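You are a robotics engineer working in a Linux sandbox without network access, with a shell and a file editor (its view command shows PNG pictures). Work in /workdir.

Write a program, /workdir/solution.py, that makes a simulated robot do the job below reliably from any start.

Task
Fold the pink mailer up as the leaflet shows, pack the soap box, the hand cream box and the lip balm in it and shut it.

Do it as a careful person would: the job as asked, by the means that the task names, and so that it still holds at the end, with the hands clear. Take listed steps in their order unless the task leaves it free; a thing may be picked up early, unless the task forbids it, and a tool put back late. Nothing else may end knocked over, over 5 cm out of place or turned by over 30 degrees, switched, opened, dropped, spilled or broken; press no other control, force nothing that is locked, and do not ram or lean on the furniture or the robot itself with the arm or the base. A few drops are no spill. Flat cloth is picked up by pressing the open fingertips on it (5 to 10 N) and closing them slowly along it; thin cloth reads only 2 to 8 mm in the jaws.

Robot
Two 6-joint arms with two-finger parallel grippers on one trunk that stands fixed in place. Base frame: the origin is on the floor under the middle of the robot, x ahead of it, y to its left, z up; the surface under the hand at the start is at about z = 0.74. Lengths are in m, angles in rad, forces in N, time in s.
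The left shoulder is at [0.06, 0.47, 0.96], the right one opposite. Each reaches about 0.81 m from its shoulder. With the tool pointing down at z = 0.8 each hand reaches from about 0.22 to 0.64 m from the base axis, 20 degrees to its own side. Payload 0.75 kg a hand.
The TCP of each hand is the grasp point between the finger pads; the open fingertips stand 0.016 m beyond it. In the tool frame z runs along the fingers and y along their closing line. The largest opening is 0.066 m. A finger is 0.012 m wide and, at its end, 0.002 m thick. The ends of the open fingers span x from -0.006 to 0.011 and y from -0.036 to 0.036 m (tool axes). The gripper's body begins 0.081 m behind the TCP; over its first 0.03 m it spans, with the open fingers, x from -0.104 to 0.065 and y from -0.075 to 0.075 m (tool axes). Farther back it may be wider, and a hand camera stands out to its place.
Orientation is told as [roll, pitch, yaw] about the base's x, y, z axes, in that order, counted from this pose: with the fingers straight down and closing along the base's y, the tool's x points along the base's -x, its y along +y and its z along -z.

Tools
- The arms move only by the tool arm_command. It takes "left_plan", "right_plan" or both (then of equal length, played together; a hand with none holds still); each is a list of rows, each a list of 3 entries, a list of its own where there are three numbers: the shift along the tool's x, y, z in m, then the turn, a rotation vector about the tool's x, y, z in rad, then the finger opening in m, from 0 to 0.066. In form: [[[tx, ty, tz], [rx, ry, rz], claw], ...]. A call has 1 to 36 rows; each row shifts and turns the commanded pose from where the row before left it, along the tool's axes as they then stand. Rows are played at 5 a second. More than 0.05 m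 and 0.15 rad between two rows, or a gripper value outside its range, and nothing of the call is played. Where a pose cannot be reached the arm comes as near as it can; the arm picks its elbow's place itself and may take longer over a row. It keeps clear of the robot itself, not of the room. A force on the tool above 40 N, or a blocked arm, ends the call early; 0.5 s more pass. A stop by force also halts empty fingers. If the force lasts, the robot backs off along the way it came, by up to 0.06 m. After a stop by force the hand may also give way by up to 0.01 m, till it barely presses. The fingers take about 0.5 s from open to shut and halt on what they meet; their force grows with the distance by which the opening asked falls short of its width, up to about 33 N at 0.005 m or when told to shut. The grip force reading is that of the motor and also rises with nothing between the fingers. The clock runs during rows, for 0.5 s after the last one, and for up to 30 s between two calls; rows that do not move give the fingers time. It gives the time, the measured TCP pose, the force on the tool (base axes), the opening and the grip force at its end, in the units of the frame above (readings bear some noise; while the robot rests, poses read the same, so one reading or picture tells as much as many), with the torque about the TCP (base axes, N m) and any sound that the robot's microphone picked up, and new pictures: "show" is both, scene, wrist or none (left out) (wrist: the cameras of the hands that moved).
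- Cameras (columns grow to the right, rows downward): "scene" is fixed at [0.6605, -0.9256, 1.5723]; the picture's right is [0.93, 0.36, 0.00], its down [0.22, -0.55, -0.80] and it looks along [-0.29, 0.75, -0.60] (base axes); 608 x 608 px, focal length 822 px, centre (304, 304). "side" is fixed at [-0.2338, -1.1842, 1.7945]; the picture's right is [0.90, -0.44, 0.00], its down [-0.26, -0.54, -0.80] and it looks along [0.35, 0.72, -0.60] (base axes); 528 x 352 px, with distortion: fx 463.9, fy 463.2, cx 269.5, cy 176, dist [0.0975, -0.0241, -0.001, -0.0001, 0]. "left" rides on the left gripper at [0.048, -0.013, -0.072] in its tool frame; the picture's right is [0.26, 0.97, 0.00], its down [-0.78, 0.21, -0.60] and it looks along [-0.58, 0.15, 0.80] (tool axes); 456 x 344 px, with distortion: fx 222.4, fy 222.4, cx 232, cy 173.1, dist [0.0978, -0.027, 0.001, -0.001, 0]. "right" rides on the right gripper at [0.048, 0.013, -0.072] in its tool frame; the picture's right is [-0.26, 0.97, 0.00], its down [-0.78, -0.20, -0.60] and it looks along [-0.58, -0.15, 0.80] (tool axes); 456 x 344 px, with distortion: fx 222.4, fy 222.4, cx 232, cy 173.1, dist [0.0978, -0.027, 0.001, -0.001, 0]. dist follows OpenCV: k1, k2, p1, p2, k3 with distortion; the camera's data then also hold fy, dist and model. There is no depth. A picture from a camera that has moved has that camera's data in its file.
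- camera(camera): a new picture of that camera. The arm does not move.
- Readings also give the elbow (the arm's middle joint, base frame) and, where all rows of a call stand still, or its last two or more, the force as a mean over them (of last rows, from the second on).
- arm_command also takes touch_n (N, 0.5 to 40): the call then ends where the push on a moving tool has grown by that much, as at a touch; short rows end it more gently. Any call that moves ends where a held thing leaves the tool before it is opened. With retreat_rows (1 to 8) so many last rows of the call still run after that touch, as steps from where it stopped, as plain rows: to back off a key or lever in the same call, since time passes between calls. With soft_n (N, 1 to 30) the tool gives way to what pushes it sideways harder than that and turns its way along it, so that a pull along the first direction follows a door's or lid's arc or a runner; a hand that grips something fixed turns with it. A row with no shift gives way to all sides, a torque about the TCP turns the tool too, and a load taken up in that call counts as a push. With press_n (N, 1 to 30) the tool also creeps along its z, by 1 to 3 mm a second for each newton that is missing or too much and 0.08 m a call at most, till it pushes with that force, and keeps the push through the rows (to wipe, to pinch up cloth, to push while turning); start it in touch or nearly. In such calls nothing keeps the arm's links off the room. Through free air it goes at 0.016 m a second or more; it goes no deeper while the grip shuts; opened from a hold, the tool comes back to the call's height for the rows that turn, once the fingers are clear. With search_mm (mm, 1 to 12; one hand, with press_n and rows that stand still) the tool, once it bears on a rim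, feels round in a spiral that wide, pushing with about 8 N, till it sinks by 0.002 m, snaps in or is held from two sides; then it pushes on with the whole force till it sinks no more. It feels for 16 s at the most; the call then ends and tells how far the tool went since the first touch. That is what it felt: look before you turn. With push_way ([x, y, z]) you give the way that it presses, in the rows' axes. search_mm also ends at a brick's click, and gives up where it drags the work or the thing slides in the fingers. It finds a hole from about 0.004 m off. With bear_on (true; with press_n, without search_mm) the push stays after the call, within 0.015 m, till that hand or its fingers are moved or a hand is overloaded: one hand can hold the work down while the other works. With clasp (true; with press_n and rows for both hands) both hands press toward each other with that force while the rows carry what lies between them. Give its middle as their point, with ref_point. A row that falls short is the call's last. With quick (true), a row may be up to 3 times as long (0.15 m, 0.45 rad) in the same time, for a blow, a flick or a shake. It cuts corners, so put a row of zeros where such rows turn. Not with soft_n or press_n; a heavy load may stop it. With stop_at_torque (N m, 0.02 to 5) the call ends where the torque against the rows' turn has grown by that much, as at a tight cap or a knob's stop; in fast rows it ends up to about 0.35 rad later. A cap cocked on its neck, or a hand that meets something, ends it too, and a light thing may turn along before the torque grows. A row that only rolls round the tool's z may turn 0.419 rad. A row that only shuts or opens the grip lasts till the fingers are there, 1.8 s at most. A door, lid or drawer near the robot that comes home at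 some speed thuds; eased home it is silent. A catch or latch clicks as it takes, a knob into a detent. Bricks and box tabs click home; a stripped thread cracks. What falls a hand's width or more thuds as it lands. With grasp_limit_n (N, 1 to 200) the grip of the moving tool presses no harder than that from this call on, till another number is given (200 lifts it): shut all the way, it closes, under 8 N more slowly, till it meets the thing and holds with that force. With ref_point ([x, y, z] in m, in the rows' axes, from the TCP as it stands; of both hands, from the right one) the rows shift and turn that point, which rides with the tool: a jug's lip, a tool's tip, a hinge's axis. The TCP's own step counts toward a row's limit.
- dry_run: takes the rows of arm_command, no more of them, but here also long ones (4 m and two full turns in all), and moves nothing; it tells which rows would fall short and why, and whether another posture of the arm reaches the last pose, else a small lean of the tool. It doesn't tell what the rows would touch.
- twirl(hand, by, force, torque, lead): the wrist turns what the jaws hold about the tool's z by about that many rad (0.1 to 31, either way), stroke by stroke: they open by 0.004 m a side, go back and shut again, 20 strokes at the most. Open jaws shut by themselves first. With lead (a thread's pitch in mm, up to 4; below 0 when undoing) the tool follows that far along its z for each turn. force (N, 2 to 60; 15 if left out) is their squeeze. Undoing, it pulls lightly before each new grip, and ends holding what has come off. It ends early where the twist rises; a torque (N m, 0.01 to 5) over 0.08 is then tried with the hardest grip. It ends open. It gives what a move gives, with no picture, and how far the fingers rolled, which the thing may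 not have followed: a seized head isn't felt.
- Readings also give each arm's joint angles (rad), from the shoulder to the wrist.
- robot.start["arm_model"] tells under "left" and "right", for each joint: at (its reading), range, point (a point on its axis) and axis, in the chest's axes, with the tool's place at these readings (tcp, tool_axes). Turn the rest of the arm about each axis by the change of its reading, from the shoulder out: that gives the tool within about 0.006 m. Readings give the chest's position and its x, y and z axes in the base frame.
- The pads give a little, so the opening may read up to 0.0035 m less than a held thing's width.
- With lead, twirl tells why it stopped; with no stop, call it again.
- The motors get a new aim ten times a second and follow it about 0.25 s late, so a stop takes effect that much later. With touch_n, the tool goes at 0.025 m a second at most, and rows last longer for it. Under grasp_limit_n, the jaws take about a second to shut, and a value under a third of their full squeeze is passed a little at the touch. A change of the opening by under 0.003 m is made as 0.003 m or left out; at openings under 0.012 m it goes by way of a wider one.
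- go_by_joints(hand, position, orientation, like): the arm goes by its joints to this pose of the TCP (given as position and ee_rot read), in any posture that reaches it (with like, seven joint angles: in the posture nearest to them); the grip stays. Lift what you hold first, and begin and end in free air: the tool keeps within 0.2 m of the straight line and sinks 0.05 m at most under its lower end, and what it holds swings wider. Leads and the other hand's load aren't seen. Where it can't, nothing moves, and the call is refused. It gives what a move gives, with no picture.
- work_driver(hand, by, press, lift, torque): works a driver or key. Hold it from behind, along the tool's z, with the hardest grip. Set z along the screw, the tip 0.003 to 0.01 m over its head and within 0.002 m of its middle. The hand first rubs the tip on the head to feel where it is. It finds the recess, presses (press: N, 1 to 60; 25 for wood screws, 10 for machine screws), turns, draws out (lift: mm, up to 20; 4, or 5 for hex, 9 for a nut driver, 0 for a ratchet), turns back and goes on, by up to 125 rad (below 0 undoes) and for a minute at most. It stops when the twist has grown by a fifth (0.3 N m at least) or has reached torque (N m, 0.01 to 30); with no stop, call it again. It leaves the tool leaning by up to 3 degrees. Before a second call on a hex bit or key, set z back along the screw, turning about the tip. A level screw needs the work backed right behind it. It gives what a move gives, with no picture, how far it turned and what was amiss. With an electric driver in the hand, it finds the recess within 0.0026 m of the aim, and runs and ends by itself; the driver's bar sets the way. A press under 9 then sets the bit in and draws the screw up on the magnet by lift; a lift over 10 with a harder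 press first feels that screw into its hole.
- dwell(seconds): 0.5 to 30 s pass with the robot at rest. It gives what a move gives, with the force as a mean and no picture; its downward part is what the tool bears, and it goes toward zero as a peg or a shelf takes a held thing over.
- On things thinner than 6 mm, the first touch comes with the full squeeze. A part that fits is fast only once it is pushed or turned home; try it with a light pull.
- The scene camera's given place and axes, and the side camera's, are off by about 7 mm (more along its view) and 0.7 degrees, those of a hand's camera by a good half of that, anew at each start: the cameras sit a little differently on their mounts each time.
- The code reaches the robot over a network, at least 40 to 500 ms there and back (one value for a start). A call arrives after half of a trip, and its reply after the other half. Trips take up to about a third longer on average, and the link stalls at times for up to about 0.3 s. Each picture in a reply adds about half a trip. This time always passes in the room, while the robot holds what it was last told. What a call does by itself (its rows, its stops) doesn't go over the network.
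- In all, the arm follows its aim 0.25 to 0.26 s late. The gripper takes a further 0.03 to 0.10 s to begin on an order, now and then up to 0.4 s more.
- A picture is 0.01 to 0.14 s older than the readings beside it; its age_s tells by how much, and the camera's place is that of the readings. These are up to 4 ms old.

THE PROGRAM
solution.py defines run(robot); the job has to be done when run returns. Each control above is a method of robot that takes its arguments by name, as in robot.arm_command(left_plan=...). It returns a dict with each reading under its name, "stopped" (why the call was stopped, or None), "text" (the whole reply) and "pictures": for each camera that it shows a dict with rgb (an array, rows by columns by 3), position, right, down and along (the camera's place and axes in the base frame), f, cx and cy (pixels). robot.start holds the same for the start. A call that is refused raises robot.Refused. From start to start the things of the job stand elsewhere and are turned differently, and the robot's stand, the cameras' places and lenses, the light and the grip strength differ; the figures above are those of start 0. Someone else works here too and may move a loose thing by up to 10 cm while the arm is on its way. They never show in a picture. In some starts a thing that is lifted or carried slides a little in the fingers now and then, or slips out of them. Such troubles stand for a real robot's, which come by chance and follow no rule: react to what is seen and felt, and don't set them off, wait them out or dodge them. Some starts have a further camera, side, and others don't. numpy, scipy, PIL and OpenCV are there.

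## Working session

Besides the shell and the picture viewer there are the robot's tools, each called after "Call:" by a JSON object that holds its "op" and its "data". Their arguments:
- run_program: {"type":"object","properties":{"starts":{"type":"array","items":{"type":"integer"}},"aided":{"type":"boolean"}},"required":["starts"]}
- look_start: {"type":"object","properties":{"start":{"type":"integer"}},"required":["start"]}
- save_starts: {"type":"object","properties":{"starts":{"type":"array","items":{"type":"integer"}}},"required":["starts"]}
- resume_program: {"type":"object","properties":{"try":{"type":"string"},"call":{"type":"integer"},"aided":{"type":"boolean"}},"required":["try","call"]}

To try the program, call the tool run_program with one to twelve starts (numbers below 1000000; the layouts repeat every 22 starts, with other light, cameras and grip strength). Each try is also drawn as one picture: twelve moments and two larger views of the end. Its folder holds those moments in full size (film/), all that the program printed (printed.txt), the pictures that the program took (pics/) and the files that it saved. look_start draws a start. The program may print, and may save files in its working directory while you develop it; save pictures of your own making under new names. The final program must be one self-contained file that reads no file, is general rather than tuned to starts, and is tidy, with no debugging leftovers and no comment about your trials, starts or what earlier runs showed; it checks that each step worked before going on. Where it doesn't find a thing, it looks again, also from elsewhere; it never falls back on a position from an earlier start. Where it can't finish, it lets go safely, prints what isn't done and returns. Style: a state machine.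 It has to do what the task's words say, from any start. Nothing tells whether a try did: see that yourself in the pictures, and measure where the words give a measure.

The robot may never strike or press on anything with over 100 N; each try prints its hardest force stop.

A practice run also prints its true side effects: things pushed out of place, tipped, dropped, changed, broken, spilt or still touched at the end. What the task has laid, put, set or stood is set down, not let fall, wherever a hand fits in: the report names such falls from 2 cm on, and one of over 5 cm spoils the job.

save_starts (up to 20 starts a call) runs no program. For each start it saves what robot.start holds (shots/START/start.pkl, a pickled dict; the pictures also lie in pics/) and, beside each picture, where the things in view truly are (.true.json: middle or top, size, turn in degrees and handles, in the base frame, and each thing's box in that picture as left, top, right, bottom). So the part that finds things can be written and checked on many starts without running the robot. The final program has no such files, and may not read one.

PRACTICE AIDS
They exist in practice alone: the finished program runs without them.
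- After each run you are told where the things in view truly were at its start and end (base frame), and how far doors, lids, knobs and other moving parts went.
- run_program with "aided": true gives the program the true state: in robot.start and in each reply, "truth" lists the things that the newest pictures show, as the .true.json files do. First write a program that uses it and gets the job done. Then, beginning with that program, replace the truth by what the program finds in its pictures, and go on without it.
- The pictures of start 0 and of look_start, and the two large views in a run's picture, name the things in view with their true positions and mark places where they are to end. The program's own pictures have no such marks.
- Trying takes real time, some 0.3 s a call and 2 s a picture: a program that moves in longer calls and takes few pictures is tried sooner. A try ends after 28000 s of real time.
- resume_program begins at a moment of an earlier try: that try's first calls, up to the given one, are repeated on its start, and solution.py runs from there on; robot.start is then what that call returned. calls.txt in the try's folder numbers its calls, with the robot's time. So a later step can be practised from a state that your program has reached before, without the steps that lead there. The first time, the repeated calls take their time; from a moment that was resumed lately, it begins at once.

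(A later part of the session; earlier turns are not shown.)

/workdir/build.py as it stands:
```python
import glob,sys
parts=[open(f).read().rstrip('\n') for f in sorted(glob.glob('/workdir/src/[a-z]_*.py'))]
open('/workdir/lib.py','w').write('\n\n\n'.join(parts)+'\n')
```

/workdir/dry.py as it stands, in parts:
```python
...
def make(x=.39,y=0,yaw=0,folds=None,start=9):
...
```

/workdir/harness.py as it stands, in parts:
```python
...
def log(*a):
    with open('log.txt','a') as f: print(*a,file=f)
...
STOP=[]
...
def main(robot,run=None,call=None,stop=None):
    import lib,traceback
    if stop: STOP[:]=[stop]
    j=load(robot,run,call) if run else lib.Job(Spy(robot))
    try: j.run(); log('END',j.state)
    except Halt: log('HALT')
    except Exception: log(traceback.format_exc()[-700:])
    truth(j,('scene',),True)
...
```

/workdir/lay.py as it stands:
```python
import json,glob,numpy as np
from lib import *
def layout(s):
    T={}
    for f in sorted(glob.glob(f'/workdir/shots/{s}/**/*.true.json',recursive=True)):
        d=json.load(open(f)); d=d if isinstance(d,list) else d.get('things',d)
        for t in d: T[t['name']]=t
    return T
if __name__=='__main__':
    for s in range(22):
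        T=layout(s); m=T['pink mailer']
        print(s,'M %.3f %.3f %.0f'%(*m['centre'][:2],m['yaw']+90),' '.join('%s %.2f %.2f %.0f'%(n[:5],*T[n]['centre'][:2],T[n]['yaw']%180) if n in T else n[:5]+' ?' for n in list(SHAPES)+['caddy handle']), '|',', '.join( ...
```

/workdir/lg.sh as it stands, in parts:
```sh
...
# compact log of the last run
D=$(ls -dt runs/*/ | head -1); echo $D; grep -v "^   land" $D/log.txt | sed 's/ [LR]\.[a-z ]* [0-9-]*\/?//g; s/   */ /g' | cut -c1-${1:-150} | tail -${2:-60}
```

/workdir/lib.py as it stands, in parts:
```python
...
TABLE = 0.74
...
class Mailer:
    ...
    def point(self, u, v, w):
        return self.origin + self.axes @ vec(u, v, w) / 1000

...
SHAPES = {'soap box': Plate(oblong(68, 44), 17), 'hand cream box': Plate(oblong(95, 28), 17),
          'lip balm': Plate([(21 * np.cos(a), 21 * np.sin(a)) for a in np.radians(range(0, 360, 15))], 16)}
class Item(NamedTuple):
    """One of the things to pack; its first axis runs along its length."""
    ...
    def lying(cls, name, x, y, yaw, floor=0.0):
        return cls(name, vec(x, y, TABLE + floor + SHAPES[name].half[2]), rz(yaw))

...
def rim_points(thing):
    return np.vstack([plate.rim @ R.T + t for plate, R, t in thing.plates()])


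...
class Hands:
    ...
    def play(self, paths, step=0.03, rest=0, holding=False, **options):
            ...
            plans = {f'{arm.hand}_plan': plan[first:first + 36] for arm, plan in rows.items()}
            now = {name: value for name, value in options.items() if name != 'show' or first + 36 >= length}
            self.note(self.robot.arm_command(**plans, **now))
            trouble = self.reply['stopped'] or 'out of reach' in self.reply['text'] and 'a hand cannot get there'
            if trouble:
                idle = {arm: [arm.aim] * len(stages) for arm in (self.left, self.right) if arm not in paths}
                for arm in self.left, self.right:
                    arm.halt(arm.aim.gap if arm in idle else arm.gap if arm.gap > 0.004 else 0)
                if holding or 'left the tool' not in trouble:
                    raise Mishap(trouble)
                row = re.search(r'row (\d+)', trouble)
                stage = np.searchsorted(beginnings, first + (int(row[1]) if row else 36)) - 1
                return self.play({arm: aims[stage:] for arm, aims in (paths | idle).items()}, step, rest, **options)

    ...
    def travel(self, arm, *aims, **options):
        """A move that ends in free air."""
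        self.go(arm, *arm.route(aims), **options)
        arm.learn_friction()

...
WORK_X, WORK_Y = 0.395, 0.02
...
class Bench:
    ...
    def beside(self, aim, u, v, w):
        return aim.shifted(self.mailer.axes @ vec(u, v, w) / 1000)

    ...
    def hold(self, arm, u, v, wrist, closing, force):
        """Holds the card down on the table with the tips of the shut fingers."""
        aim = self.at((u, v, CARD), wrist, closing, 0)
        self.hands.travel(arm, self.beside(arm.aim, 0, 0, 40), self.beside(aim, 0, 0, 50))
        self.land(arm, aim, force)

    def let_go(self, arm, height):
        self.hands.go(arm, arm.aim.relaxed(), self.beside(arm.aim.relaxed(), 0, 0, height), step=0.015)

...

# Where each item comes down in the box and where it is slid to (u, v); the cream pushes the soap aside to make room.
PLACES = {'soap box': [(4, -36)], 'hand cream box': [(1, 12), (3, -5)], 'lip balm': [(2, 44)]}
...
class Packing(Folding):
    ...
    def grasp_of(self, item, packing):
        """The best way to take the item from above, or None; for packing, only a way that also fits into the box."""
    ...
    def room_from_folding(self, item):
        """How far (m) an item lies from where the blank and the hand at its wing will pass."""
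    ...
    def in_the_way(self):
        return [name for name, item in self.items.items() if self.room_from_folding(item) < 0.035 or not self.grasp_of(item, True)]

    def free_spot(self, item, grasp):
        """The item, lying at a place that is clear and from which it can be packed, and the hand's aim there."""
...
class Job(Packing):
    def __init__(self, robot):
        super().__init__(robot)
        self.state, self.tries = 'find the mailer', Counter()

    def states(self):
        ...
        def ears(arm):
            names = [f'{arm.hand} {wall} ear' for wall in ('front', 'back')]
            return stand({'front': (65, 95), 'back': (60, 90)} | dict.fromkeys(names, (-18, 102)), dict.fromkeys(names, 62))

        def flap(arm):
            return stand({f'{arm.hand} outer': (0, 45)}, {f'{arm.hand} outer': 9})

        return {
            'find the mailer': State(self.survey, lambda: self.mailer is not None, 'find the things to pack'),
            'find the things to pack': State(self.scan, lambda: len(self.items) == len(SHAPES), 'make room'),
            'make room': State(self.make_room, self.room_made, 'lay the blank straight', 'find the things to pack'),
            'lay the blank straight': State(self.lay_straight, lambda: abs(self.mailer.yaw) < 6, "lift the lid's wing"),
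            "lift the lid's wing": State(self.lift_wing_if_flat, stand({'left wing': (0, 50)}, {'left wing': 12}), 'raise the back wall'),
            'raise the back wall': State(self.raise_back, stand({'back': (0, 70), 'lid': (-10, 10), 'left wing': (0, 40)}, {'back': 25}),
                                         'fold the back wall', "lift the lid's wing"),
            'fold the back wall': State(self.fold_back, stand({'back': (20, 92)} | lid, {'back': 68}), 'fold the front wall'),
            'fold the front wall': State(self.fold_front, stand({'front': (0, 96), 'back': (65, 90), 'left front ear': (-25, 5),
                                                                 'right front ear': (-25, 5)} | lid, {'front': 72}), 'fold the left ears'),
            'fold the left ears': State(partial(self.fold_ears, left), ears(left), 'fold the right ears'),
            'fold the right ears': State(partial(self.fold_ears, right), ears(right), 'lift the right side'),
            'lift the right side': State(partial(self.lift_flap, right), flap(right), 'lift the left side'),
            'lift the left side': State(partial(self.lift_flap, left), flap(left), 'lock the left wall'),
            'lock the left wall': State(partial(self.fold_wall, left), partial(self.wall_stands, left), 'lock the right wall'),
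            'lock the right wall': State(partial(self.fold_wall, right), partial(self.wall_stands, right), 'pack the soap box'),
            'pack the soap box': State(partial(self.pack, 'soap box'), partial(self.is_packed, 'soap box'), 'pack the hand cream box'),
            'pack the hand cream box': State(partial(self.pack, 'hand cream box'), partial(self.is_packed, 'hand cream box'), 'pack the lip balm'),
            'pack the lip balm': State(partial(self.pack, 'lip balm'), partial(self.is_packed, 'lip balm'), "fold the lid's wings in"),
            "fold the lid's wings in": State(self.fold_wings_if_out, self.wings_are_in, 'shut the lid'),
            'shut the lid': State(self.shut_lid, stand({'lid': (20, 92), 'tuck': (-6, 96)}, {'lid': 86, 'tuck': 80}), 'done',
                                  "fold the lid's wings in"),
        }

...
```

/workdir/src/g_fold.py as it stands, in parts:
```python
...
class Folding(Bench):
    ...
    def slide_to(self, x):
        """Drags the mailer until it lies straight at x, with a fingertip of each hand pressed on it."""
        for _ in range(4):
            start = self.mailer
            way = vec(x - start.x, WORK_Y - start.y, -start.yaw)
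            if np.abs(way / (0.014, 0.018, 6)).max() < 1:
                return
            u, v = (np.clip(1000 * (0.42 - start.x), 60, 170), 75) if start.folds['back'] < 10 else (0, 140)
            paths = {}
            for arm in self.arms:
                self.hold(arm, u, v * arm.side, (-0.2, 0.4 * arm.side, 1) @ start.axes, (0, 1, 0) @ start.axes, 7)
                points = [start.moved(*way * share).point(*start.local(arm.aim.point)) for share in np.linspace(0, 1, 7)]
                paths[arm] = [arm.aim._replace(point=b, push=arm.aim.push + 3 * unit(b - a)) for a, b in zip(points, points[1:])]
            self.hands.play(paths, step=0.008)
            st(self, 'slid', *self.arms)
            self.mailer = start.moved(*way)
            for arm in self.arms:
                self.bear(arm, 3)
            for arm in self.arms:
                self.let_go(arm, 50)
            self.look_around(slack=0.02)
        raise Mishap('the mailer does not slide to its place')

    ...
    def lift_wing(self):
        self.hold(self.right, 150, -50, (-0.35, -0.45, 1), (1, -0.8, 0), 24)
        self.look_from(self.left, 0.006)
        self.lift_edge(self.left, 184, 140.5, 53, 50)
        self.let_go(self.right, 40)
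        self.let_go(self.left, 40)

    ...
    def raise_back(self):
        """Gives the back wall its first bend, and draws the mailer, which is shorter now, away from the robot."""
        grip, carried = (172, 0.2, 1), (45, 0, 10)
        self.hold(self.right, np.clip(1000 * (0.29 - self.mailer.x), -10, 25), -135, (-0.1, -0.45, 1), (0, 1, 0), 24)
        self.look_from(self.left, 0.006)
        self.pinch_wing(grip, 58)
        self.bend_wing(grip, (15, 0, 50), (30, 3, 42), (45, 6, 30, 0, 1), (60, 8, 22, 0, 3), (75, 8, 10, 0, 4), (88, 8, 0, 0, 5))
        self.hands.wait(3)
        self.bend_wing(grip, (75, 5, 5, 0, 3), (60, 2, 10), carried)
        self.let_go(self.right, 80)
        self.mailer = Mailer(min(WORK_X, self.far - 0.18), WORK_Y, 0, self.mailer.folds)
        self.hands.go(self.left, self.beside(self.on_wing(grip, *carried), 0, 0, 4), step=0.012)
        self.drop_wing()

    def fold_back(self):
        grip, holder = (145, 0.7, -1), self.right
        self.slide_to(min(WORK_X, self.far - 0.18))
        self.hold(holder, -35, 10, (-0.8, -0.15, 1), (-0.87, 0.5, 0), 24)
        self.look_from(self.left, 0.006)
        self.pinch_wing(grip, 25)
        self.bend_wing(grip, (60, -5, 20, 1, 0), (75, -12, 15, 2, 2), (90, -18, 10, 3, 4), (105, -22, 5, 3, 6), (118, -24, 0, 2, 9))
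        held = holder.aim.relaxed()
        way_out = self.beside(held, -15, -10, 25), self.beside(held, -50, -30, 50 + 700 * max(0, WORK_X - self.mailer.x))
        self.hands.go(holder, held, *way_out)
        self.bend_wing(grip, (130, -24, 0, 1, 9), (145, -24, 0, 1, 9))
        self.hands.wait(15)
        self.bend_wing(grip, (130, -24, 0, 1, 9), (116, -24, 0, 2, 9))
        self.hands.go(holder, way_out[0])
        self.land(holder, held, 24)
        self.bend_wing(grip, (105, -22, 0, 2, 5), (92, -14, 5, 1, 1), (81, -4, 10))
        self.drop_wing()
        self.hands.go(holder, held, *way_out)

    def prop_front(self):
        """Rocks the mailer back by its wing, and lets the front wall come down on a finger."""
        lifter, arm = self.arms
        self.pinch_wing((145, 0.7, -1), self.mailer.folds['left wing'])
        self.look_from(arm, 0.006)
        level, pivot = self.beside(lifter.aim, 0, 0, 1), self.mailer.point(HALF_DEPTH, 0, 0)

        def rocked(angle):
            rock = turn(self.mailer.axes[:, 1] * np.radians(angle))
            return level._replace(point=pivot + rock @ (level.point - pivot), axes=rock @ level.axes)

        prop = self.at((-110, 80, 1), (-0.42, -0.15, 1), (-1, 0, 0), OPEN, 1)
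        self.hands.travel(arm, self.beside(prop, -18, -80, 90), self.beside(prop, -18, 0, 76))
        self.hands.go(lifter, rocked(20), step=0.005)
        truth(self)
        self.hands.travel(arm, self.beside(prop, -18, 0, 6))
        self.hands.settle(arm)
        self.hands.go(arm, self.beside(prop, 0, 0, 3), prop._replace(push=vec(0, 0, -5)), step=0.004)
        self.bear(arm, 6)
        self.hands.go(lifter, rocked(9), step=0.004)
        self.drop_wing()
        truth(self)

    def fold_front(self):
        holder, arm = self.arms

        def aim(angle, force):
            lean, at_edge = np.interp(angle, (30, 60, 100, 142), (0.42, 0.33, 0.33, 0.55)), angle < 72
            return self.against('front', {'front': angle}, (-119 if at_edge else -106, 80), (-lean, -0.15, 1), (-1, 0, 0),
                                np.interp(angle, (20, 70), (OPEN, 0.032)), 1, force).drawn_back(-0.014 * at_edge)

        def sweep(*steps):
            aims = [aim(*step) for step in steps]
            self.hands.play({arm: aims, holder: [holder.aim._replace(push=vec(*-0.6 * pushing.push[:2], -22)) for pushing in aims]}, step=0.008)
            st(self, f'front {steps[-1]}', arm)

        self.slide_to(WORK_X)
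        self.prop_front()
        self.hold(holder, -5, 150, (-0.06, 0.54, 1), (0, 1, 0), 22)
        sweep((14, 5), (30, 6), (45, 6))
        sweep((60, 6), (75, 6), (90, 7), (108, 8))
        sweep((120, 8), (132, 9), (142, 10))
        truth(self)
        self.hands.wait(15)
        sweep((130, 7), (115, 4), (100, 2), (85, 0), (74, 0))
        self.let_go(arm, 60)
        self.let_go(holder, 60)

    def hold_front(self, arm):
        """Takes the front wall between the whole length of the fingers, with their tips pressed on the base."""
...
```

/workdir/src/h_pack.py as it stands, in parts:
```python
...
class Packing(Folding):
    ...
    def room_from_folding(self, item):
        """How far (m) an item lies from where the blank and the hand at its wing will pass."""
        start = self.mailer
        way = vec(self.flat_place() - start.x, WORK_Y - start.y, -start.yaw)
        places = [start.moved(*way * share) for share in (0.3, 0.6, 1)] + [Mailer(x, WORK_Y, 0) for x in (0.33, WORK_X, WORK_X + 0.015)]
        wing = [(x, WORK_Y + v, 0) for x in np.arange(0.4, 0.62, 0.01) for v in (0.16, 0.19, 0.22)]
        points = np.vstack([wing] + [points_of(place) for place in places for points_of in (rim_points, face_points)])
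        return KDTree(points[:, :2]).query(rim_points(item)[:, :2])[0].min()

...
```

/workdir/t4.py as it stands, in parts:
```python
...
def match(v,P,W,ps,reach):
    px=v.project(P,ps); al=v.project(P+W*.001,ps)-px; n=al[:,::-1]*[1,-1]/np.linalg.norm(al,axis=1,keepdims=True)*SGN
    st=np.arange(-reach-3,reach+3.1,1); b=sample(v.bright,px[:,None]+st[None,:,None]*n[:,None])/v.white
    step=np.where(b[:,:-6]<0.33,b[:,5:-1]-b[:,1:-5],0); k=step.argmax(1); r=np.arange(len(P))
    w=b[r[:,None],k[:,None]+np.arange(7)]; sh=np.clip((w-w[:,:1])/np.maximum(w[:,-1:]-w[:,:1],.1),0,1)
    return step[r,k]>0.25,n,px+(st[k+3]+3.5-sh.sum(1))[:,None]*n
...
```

```bash
cd /workdir && cat > sub.py <<'E'
def sub(p,a,b,n=1):
    p='/workdir/'+p; s=open(p).read(); assert a in s,(p,a); open(p,'w').write(s.replace(a,b) if n==0 else s.replace(a,b,n))
E
python - <<'E'
from sub import sub
G='src/g_fold.py'
sub(G,"""        self.hold(self.right, np.clip(1000 * (0.29 - self.mailer.x), -10, 25), -135, (-0.1, -0.45, 1), (0, 1, 0), 24)
""","""        near = np.interp(self.mailer.x, (0.26, 0.3), (1, 0))
        self.hold(self.right, 15 * near - 10, -20 * near - 125, (0.1 * near - 0.08, -0.42, 1), (0, 1, 0), 24)
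""")
sub(G,"way_out = self.beside(held, -15, -10, 25), self.beside(held, -50, -30, 50 + 700 * max(0, WORK_X - self.mailer.x))","way_out = self.beside(held, 0, -10, 18), self.beside(held, 5, -220, 30)")
sub(G,"""                self.hold(arm, u, v * arm.side, (-0.2, 0.4 * arm.side, 1) @ start.axes, (0, 1, 0) @ start.axes, 7)
""","""                wrist = np.interp(start.point(u, v * arm.side, 0)[0], (0.35, 0.55), (0.1, -0.2)), 0.35 * arm.side, 1
                self.hold(arm, u, v * arm.side, wrist @ start.axes, (0, 1, 0) @ start.axes, 7)
""")
sub(G,"self.hands.travel(arm, self.beside(prop, -18, -80, 90), self.beside(prop, -18, 0, 76))","self.hands.travel(arm, self.beside(prop, -14, -80, 100), self.beside(prop, -14, 0, 80))")
sub(G,"""        self.let_go(arm, 60)
        self.let_go(holder, 60)
""","""        self.let_go(arm, 60)
        self.hands.travel(arm, self.beside(arm.aim, 0, -160, 30))
        self.let_go(holder, 60)
""")
sub('src/h_pack.py',"for v in (0.16, 0.19, 0.22)]","for v in (0.16, 0.18)]")
sub('src/h_pack.py',"np.arange(0.4, 0.62, 0.01)","np.arange(0.4, 0.6, 0.01)")
E
python build.py; python t9.py 18 2 16 13 20 2>&1 | cut -c1-220
```

```text
-- 18 0.534
   hold:992 r ['MISS 11']
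   hold:993 r ['MISS 11', 'Q6 14']
   let_go:996 r ['MISS 11', 'Q6 14']
   hold:992 r ['rail|platform 12']
   hold:993 r ['wrist|platform 9']
   fold_back:1184 r ['wrist|platform 9']
   fold_back:1188 r ['rail|platform 12']
   fold_back:1189 r ['wrist|platform 9']
   fold_back:1192 r ['wrist|platform 9']
   slide_to:1092 l ['rail|L.wing -1', 'wrist|L.wing 4']
   slide_to:1092 r ['rail|R.wing -1', 'wrist|R.wing 3']
   prop_front:1209 r ['rail|platform 6']
-- 2 0.561
   hold:992 r ['MISS 2']
   hold:993 r ['MISS 2', 'Q6 17']
   let_go:996 r ['MISS 2', 'Q6 17']
   hold:993 r ['Q6 17']
   let_go:996 r ['Q6 17']
   prop_front:1209 r ['rail|platform 6']
-- 16 0.635
   prop_front:1209 r ['rail|platform 6']
-- 13 0.661
   prop_front:1209 r ['rail|platform 6']
-- 20 0.577
   hold:993 r ['Q6 19']
   let_go:996 r ['Q6 19']
   prop_front:1209 r ['rail|platform 6']
x 0.24 y -0.15 0.12; x 0.28 y -0.15 0.12; x 0.32 y -0.13 0.05; x 0.36 y -0.14 0.27; x 0.40 y -0.21 0.27; x 0.44 y -0.21 0.21; x 0.48 y -0.07 0.21; x 0.52 y -0.04 0.21; x 0.56 y 0.13 0.21; 
```

```bash
cd /workdir && python - <<'E'
from sub import sub
sub('src/g_fold.py',"self.hold(self.right, 150, -50, (-0.35, -0.45, 1), (1, -0.8, 0), 24)","self.hold(self.right, 150, -50, (np.interp(self.mailer.x, (0.26, 0.34), (-0.12, -0.35)), -0.45, 1), (1, -0.8, 0), 24)")
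E
python build.py; python t9.py 18 2 8 2>&1 | cut -c1-220
cat > t17.py <<'E'
import dry,time
from lay import *
for s in range(22):
    T=layout(s); m=T['pink mailer']; j=dry.make(*m['centre'][:2],m['yaw']+90); j.far=rim_points(j.mailer)[:,0].max()
    j.items={n:Item.lying(n,*T[n]['centre'][:2],T[n]['yaw']) for n in SHAPES}
    c=T.get('caddy handle',{'centre':[.33,-.46]})['centre']
    j.clutter=np.array([(c[0]+a,c[1]+b,TABLE+z) for a in(-.018,0,.018) for b in(-.018,0,.018) for z in np.arange(.02,.15,.02)]+[(c[0]+a,c[1]+b,TABLE+z) for a in np.arange(-.05,.11,.02) for b in(-.045,-.07) for z in(.02,.05,.08)])
    t=time.time(); out=''
    for n in sorted(j.in_the_way(),key=lambda n:j.room_from_folding(j.items[n])):
        it=j.items[n]; g=j.grasp_of(it,True); p=g is not None; g=g or j.grasp_of(it,False); plan=g and j.free_spot(it,g)
        out+=f' {n[:4]} {j.room_from_folding(it)*1e3:.0f} {"" if p else "NOPACK"} -> '+('%.2f %.2f %+.0f;'%(*plan[0].centre[:2],(plan[0].yaw-it.yaw+180)%360-180) if plan else 'NONE')
        if plan: j.items[n]=plan[0]
    print(s,out,'%.0fs'%(time.time()-t))
E
python t17.py
```

```text
-- 18 0.534
   hold:992 r ['rail|platform 12']
   hold:993 r ['wrist|platform 9']
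   fold_back:1184 r ['wrist|platform 9']
   fold_back:1188 r ['rail|platform 12']
   fold_back:1189 r ['wrist|platform 9']
   fold_back:1192 r ['wrist|platform 9']
   slide_to:1092 l ['rail|L.wing -1', 'wrist|L.wing 4']
   slide_to:1092 r ['rail|R.wing -1', 'wrist|R.wing 3']
   prop_front:1209 r ['rail|platform 6']
-- 2 0.561
   hold:993 r ['Q6 17']
   let_go:996 r ['Q6 17']
   prop_front:1209 r ['rail|platform 6']
-- 8 0.571
   hold:993 r ['Q6 16']
   let_go:996 r ['Q6 16']
   prop_front:1209 r ['rail|platform 1']
   prop_front:1211 r ['rail|platform 10']
x 0.24 y -0.15 0.12; x 0.28 y -0.15 0.12; x 0.32 y -0.13 0.10; x 0.36 y -0.14 0.27; x 0.40 y -0.19 0.20; x 0.44 y -0.19 0.21; x 0.48 y 0.09 0.21; x 0.52 y 0.15 0.21; 
0  hand 21  -> 0.55 -0.24 +0; 0s
1  soap 23  -> 0.33 -0.30 +0; 0s
2  hand 0  -> 0.53 -0.40 +0; soap 11  -> 0.55 -0.24 +0; 1s
3  0s
4  hand 1  -> 0.33 -0.30 -60; lip  23  -> 0.57 0.28 +0; 1s
5  0s
6  0s
7  hand 1  -> 0.45 -0.32 +0; lip  2  -> 0.53 0.28 +0; 1s
8  hand 33  -> 0.43 -0.34 +0; soap 99 NOPACK -> 0.33 -0.34 -60; 1s
9  soap 1  -> 0.51 -0.28 +0; lip  23  -> 0.59 0.28 +0; hand 27  -> 0.29 -0.34 +30; 2s
10  lip  1  -> 0.57 0.28 +0; 0s
11  lip  0  -> 0.47 0.32 +0; 1s
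12  soap 2  -> 0.53 -0.26 +0; 0s
13  0s
14  lip  0  -> 0.53 0.28 +0; 1s
15  soap 1  -> 0.51 -0.28 +0; hand 97 NOPACK -> 0.41 -0.32 -60; 1s
16  hand 0  -> 0.51 -0.30 +0; 1s
17  hand 27  -> 0.31 -0.32 +0; 0s
18  lip  1  -> 0.43 0.42 +0; 2s
19  0s
20  hand 30  -> 0.51 -0.28 +0; 0s
21  lip  1  -> 0.53 0.28 +0; hand 5  -> 0.39 -0.30 +0; 1s
```

```bash
cd /workdir && python - <<'E'
from sub import sub
sub('src/g_fold.py',"self.beside(prop, -14, -80, 100)","self.beside(prop, -5, -80, 125)")
sub('src/g_fold.py',"(0.014, 0.018, 6)","(0.012, 0.018, 6)")
E
python build.py; cat > solution.py <<'E'
import sys; sys.path.insert(0,'/workdir')
from harness import main
def run(robot): main(robot)
E
cat > sm.py <<'E'
"""summary of runs: python sm.py 070"""
import sys,glob,re
AB={'find the mailer':'surv','find the things to pack':'scan','make room':'room','lay the blank straight':'lay',"lift the lid's wing":'wing','raise the back wall':'raise','fold the back wall':'back','fold the front wall':'front','fold the left ears':'earL','fold the right ears':'earR','lift the right side':'flapR','lift the left side':'flapL','lock the left wall':'wallL','lock the right wall':'wallR','pack the soap box':'soap','pack the hand cream box':'cream','pack the lip balm':'balm',"fold the lid's wings in":'wings','shut the lid':'shut'}
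full=len(sys.argv)>2
for d in sorted(glob.glob(f'/workdir/runs/{sys.argv[1]}*')):
    try: L=open(d+'/log.txt').read().split('\n')
    except FileNotFoundError: print(d,'no log'); continue
    S=[(i,m) for i,l in enumerate(L) if (m:=re.match(r'== (\d+) (.*) \((\d)\)',l))]; out=[]
    for k,(i,m) in enumerate(S):
        body=L[i+1:S[k+1][0] if k+1<len(S) else None]
        ev=[re.sub(r'.*(STOP|MISHAP) ',r'\1 ',l)[:48] for l in body if 'MISHAP' in l or 'STOP' in l and 'left the tool' not in l]+['thud' for l in body if 'thud' in l]
        again=m[3]!='0' or k+1<len(S) and S[k+1][1][3]!='0'
        if full or ev or again or k+1==len(S): out.append(f'{AB.get(m[2],m[2])}@{m[1]}'+(f'#{m[3]}' if m[3]!='0' else '')+(str(ev) if ev else ''))
    print(d.split('/')[-1],' '.join(out),'|',' '.join(l[:300] for l in L[-4:] if l.startswith(('END','HALT')) or 'Error' in l))
E
cat > lv.sh <<'E'
#!/bin/bash
# lv.sh run start from to [width]: log between two checkpoints' calls
awk -v a=$3 -v b=$4 '/^== /{on=($2>=a && $2<b)} on' /workdir/runs/$1_start$2/log.txt | grep -v "^   \(land\|fit\|peak\|mount\)" | sed 's/   */ /g; s/\[ /[/g' | cut -c1-${5:-170}
E
chmod +x lv.sh
```

```text
(no output)
```

Call:
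{"op": "run_program", "data": {"starts": [7,18,16], "aided": true}}

```text
start 7: the program ran to its end; ended at 1231 s after 641 calls; force stops 4, the hardest at 46 N; side effects: none; picture: runs/070_start7/film.png
truly, at the start (base frame, m): pink mailer middle [0.304, 0.03, 0.741], turned -102.0 degrees; soap box middle [0.313, -0.315, 0.748], turned 43.0 degrees; pink mailer inside top [0.308, 0.029, 0.743], turned -102.0 degrees; hand cream box middle [0.394, -0.226, 0.748], turned 86.0 degrees; lip balm middle [0.484, 0.231, 0.748], turned -93.0 degrees; pink mailer right back ear middle [0.363, -0.106, 0.741], turned to 0.0 degrees (shut 90.0, open 0.0); pink mailer front wall middle [0.219, 0.049, 0.741], turned to 0.0 degrees (shut 90.0, open 0.0); pink mailer right wall top middle [0.269, -0.131, 0.741], turned to 0.0 degrees (shut 90.0, open 0.0); pink mailer right outer wall middle [0.276, -0.097, 0.741], turned to -0.0 degrees (shut 90.0, open 0.0); pink mailer right inner wall middle [0.261, -0.165, 0.741], turned to 0.0 degrees (shut 90.0, open 0.0); pink mailer left outer wall middle [0.332, 0.157, 0.741], turned to -0.0 degrees (shut 90.0, open 0.0); pink mailer left front ear middle [0.246, 0.165, 0.741], turned to -0.0 degrees (shut 90.0, open 0.0); pink mailer back wall middle [0.391, 0.011, 0.741], turned to -0.0 degrees (shut 90.0, open 0.0); pink mailer left wall top middle [0.34, 0.191, 0.741], turned to 0.0 degrees (shut 90.0, open 0.0); pink mailer right lid wing middle [0.451, -0.116, 0.741], turned to 0.0 degrees (shut 90.0, open 0.0); pink mailer left back ear middle [0.415, 0.128, 0.741], turned to 0.0 degrees (shut 90.0, open 0.0)
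truly, at the end (base frame, m): pink mailer middle [0.399, 0.034, 0.741], turned -87.0 degrees; soap box middle [0.313, -0.315, 0.748], turned 43.0 degrees; pink mailer inside top [0.403, 0.034, 0.743], turned -87.0 degrees; hand cream box middle [0.526, -0.242, 0.748], turned 83.0 degrees; lip balm middle [0.527, 0.28, 0.748], turned -97.0 degrees; caddy handle middle [0.375, -0.405, 0.812], turned 180.0 degrees; pink mailer left inner wall middle [0.39, 0.178, 0.783], turned to 75.0 degrees (shut 90.0, open 0.0); pink mailer left lid wing middle [0.48, 0.149, 0.855], turned to 8.7 degrees (shut 90.0, open 0.0); pink mailer left wall top middle [0.389, 0.196, 0.756], turned to 43.4 degrees (shut 90.0, open 0.0); pink mailer right inner wall middle [0.41, -0.161, 0.769], turned to 6.5 degrees (shut 90.0, open 0.0); pink mailer left front ear middle [0.359, 0.127, 0.774], turned to 88.3 degrees (shut 90.0, open 0.0); pink mailer left outer wall middle [0.391, 0.163, 0.747], turned to 10.9 degrees (shut 90.0, open 0.0); pink mailer left back ear middle [0.43, 0.135, 0.775], turned to 80.6 degrees (shut 90.0, open 0.0); purple cap middle [0.345, -0.485, 0.754], turned 180.0 degrees; orange bottle middle [0.455, -0.465, 0.782], turned -90.0 degrees; pink mailer right wall top middle [0.408, -0.129, 0.756], turned to 4.0 degrees (shut 90.0, open 0.0)
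truly, parts that move: pink mailer right back ear turns from 90 (shut) to 0 (open) degrees: 0 at the start, -4.1 to 122.1 on the way, 72.2 at the end; pink mailer front wall turns from 90 (shut) to 0 (open) degrees: 0 at the start, 0 to 147.5 on the way, 85.4 at the end; pink mailer right wall top turns from 90 (shut) to 0 (open) degrees: 0 at the start, 0 to 12.2 on the way, 4 at the end; pink mailer right outer wall turns from 90 (shut) to 0 (open) degrees: -0 at the start, -0 to 42.7 on the way, 12.6 at the end; pink mailer right inner wall turns from 90 (shut) to 0 (open) degrees: 0 at the start, -0.1 to 14.9 on the way, 6.5 at the end; pink mailer left outer wall turns from 90 (shut) to 0 (open) degrees: -0 at the start, -4.4 to 90.2 on the way, 10.9 at the end; pink mailer left front ear turns from 90 (shut) to 0 (open) degrees: -0 at the start, -26.5 to 148.3 on the way, 88.3 at the end; pink mailer back wall turns from 90 (shut) to 0 (open) degrees: -0 at the start, -0 to 123.9 on the way, 80.4 at the end
lock the left wall: stopped in row 2 (left hand): the force on the tool passed its limit at 40 N (the readings are from after the stop); the commanded pose is now the measured one
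lock the left wall: stopped in row 16 (left hand): the force on the tool passed its limit at 46 N (the readings are from after the stop); the commanded pose is now the measured one
lock the left wall: stopped in row 16 (left hand): the force on the tool passed its limit at 42 N (the readings are from after the stop); the commanded pose is now the measured one
lock the left wall: stopped in row 1 (left hand): the force on the tool passed its limit at 42 N (the readings are from after the stop); the commanded pose is now the measured one
Not done: lock the left wall, lock the right wall, pack the soap box, pack the hand cream box, pack the lip balm, fold the lid's wings in, shut the lid

start 18: the program ran to its end; ended at 484 s after 279 calls; force stops 0; side effects: none; picture: runs/070_start18/film.png
truly, at the start (base frame, m): pink mailer middle [0.243, -0.075, 0.741], turned -98.0 degrees; soap box middle [0.47, -0.339, 0.748], turned -57.0 degrees; pink mailer inside top [0.247, -0.075, 0.743], turned -98.0 degrees; hand cream box middle [0.363, -0.316, 0.748], turned 87.0 degrees; lip balm middle [0.424, 0.204, 0.748], turned -38.0 degrees; caddy handle middle [0.325, -0.455, 0.812], turned -180.0 degrees; pink mailer left back ear middle [0.345, 0.033, 0.741], turned to 0.0 degrees (shut 90.0, open 0.0); orange bottle middle [0.405, -0.515, 0.782], turned -90.0 degrees; pink mailer left lid wing middle [0.431, 0.012, 0.741], turned to 0.0 degrees (shut 90.0, open 0.0); pink mailer left outer wall middle [0.26, 0.054, 0.741], turned to -0.0 degrees (shut 90.0, open 0.0); pink mailer left wall top middle [0.265, 0.089, 0.741], turned to 0.0 degrees (shut 90.0, open 0.0); pink mailer back wall middle [0.331, -0.086, 0.741], turned to -0.0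 degrees (shut 90.0, open 0.0); pink mailer left inner wall middle [0.27, 0.123, 0.741], turned to 0.0 degrees (shut 90.0, open 0.0); pink mailer right lid wing middle [0.402, -0.207, 0.741], turned to 0.0 degrees (shut 90.0, open 0.0); pink mailer lid middle [0.416, -0.098, 0.741], turned to -0.0 degrees (shut 90.0, open 0.0); pink mailer left front ear middle [0.173, 0.055, 0.741], turned to -0.0 degrees (shut 90.0, open 0.0)
truly, at the end (base frame, m): pink mailer middle [0.342, 0.008, 0.741], turned -89.0 degrees; soap box middle [0.47, -0.339, 0.748], turned -57.0 degrees; pink mailer inside top [0.346, 0.008, 0.743], turned -89.0 degrees; hand cream box middle [0.363, -0.316, 0.748], turned 87.0 degrees; lip balm middle [0.465, 0.317, 0.748], turned -38.0 degrees; caddy handle middle [0.325, -0.455, 0.812], turned -180.0 degrees; pink mailer left inner wall middle [0.34, 0.207, 0.742], turned to 0.0 degrees (shut 90.0, open 0.0); pink mailer right inner wall middle [0.345, -0.191, 0.742], turned to -0.0 degrees (shut 90.0, open 0.0); pink mailer left wall top middle [0.341, 0.173, 0.742], turned to 0.1 degrees (shut 90.0, open 0.0); pink mailer right wall top middle [0.344, -0.157, 0.742], turned to 0.3 degrees (shut 90.0, open 0.0); pink mailer left outer wall middle [0.341, 0.138, 0.742], turned to 0.0 degrees (shut 90.0, open 0.0); pink mailer left lid wing middle [0.491, 0.12, 0.814], turned to 9.7 degrees (shut 90.0, open 0.0); orange bottle middle [0.405, -0.515, 0.782], turned -90.0 degrees; pink mailer left back ear middle [0.422, 0.129, 0.759], turned to 0.0 degrees (shut 90.0, open 0.0); pink mailer right outer wall middle [0.344, -0.122, 0.742], turned to 0.0 degrees (shut 90.0, open 0.0); pink mailer left front ear middle [0.255, 0.127, 0.742], turned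 to 0.0 degrees (shut 90.0, open 0.0)
truly, parts that move: pink mailer left back ear turns from 90 (shut) to 0 (open) degrees: 0 at the start, 0 to 0 on the way, 0 at the end; pink mailer left lid wing turns from 90 (shut) to 0 (open) degrees: 0 at the start, -1.6 to 53.8 on the way, 9.7 at the end; pink mailer left outer wall turns from 90 (shut) to 0 (open) degrees: -0 at the start, -0 to -0 on the way, 0 at the end; pink mailer left wall top turns from 90 (shut) to 0 (open) degrees: 0 at the start, 0 to 0.1 on the way, 0.1 at the end; pink mailer back wall turns from 90 (shut) to 0 (open) degrees: -0 at the start, -0 to 41.1 on the way, 35.8 at the end; pink mailer left inner wall turns from 90 (shut) to 0 (open) degrees: 0 at the start, 0 to 0 on the way, 0 at the end; pink mailer right lid wing turns from 90 (shut) to 0 (open) degrees: 0 at the start, 0 to 1 on the way, 1 at the end; pink mailer lid turns from 90 (shut) to 0 (open) degrees: -0 at the start, -0.1 to 14.2 on the way, 0.2 at the end
fold the back wall: a hand cannot get there
fold the back wall: a hand cannot get there
fold the back wall: a hand cannot get there
fold the back wall: a hand cannot get there
fold the back wall: a hand cannot get there
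Not done: fold the back wall, fold the front wall, fold the left ears, fold the right ears, lift the right side, lift the left side, lock the left wall, lock the right wall, pack the soap box, pack the hand cream box, pack the lip balm, fold the lid's wings in, shut the lid

start 16: the program ran to its end; ended at 1765 s after 999 calls; force stops 0; side effects: none; picture: runs/070_start16/film.png
truly, at the start (base frame, m): pink mailer middle [0.362, 0.064, 0.741], turned -126.0 degrees; soap box middle [0.346, -0.317, 0.748], turned -17.0 degrees; pink mailer inside top [0.365, 0.062, 0.743], turned -126.0 degrees; hand cream box middle [0.367, -0.205, 0.748], turned -19.0 degrees; lip balm middle [0.583, 0.257, 0.748], turned -178.0 degrees; pink mailer front wall middle [0.291, 0.116, 0.741], turned to 0.0 degrees (shut 90.0, open 0.0); pink mailer left front ear middle [0.363, 0.212, 0.741], turned to -0.0 degrees (shut 90.0, open 0.0); pink mailer left outer wall middle [0.439, 0.169, 0.741], turned to -0.0 degrees (shut 90.0, open 0.0); pink mailer right back ear middle [0.362, -0.084, 0.741], turned to 0.0 degrees (shut 90.0, open 0.0); pink mailer left wall top middle [0.459, 0.197, 0.741], turned to 0.0 degrees (shut 90.0, open 0.0); pink mailer right wall top middle [0.265, -0.069, 0.741], turned to 0.0 degrees (shut 90.0, open 0.0); pink mailer right inner wall middle [0.245, -0.097, 0.741], turned to 0.0 degrees (shut 90.0, open 0.0); pink mailer right outer wall middle [0.286, -0.041, 0.741], turned to -0.0 degrees (shut 90.0, open 0.0); pink mailer right lid wing middle [0.438, -0.128, 0.741], turned to 0.0 degrees (shut 90.0, open 0.0); pink mailer right front ear middle [0.222, 0.018, 0.741], turned to -0.0 degrees (shut 90.0, open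 0.0); pink mailer back wall middle [0.433, 0.012, 0.741], turned to -0.0 degrees (shut 90.0, open 0.0)
truly, at the end (base frame, m): pink mailer middle [0.388, 0.057, 0.741], turned -90.0 degrees; soap box middle [0.346, -0.317, 0.748], turned -17.0 degrees; pink mailer inside top [0.392, 0.057, 0.743], turned -90.0 degrees; hand cream box middle [0.511, -0.299, 0.748], turned -18.0 degrees; lip balm middle [0.588, 0.284, 0.748], turned -178.0 degrees; caddy handle middle [0.375, -0.405, 0.812], turned 180.0 degrees; pink mailer left inner wall middle [0.387, 0.185, 0.806], turned to 64.8 degrees (shut 90.0, open 0.0); pink mailer left wall top middle [0.386, 0.207, 0.782], turned to 37.2 degrees (shut 90.0, open 0.0); pink mailer left lid wing middle [0.476, 0.168, 0.855], turned to 10.1 degrees (shut 90.0, open 0.0); pink mailer left front ear middle [0.353, 0.154, 0.773], turned to 86.1 degrees (shut 90.0, open 0.0); pink mailer left outer wall middle [0.387, 0.181, 0.76], turned to 36.6 degrees (shut 90.0, open 0.0); pink mailer left back ear middle [0.427, 0.161, 0.776], turned to 70.5 degrees (shut 90.0, open 0.0); pink mailer right inner wall middle [0.389, -0.077, 0.823], turned to 9.6 degrees (shut 90.0, open 0.0); purple cap middle [0.345, -0.485, 0.754], turned 180.0 degrees; orange bottle middle [0.455, -0.465, 0.782], turned -90.0 degrees; pink mailer right wall top middle [0.389, -0.085, 0.79], turned to 49.8 degrees (shut 90.0, open 0.0)
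truly, parts that move: pink mailer front wall turns from 90 (shut) to 0 (open) degrees: 0 at the start, 0 to 145.9 on the way, 86.3 at the end; pink mailer left front ear turns from 90 (shut) to 0 (open) degrees: -0 at the start, -21.9 to 145.1 on the way, 86.1 at the end; pink mailer left outer wall turns from 90 (shut) to 0 (open) degrees: -0 at the start, -3.8 to 90 on the way, 36.6 at the end; pink mailer right back ear turns from 90 (shut) to 0 (open) degrees: 0 at the start, -1.1 to 136.8 on the way, 81.4 at the end; pink mailer left wall top turns from 90 (shut) to 0 (open) degrees: 0 at the start, -0.2 to 70.7 on the way, 37.2 at the end; pink mailer right wall top turns from 90 (shut) to 0 (open) degrees: 0 at the start, 0 to 85.5 on the way, 49.8 at the end; pink mailer right inner wall turns from 90 (shut) to 0 (open) degrees: 0 at the start, 0 to 23.3 on the way, 9.6 at the end; pink mailer right outer wall turns from 90 (shut) to 0 (open) degrees: -0 at the start, -0 to 85.4 on the way, 45 at the end
lay the blank straight: the mailer does not slide to its place
lay the blank straight: the mailer does not slide to its place
lock the right wall: a fingertip found nothing to press on
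lock the right wall: a fingertip found nothing to press on
lock the right wall: a fingertip found nothing to press on
lock the right wall: a fingertip found nothing to press on
lock the right wall: a fingertip found nothing to press on
Not done: lock the right wall, pack the soap box, pack the hand cream box, pack the lip balm, fold the lid's wings in, shut the lid
```

```bash
cd /workdir && python sm.py 070 full
```

```text
070_start16 surv@0 scan@24 room@40 lay@64['MISHAP the mailer does not slide to its place'] lay@160#1['MISHAP the mailer does not slide to its place'] lay@260#2 wing@337 raise@366 back@400 front@442 earL@488 earR@529 flapR@596 flapR@623#1 flapL@649 wallL@676 wallL@737#1 wallR@800['MISHAP a fingertip found nothing to press on'] wallR@838#1['MISHAP a fingertip found nothing to press on'] wallR@875#2['MISHAP a fingertip found nothing to press on'] wallR@913#3['MISHAP a fingertip found nothing to press on'] wallR@959#4['MISHAP a fingertip found nothing to press on'] | END lock the right wall
070_start18 surv@0 scan@24 room@40 lay@57 wing@110 raise@138 back@171['MISHAP a hand cannot get there'] back@189#1['MISHAP a hand cannot get there'] back@226#2['MISHAP a hand cannot get there'] back@243#3['MISHAP a hand cannot get there'] back@259#4['MISHAP a hand cannot get there'] | END fold the back wall
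070_start7 surv@0 scan@24 room@40 lay@66 wing@96 raise@124 back@158 front@200 earL@249 earR@293 flapR@360 flapR@385#1 flapL@412 wallL@438['STOP stopped in row 2 (left hand): the force on ', 'MISHAP stopped in row 2 (left hand): the force o'] wallL@496#1 wallL@558#2['STOP stopped in row 16 (left hand): the force on', 'MISHAP stopped in row 16 (left hand): the force '] wallL@584#3['STOP stopped in row 16 (left hand): the force on', 'MISHAP stopped in row 16 (left hand): the force '] wallL@611#4['STOP stopped in row 1 (left hand): the force on ', 'MISHAP stopped in row 1 (left hand): the force o'] | END lock the left wall
```

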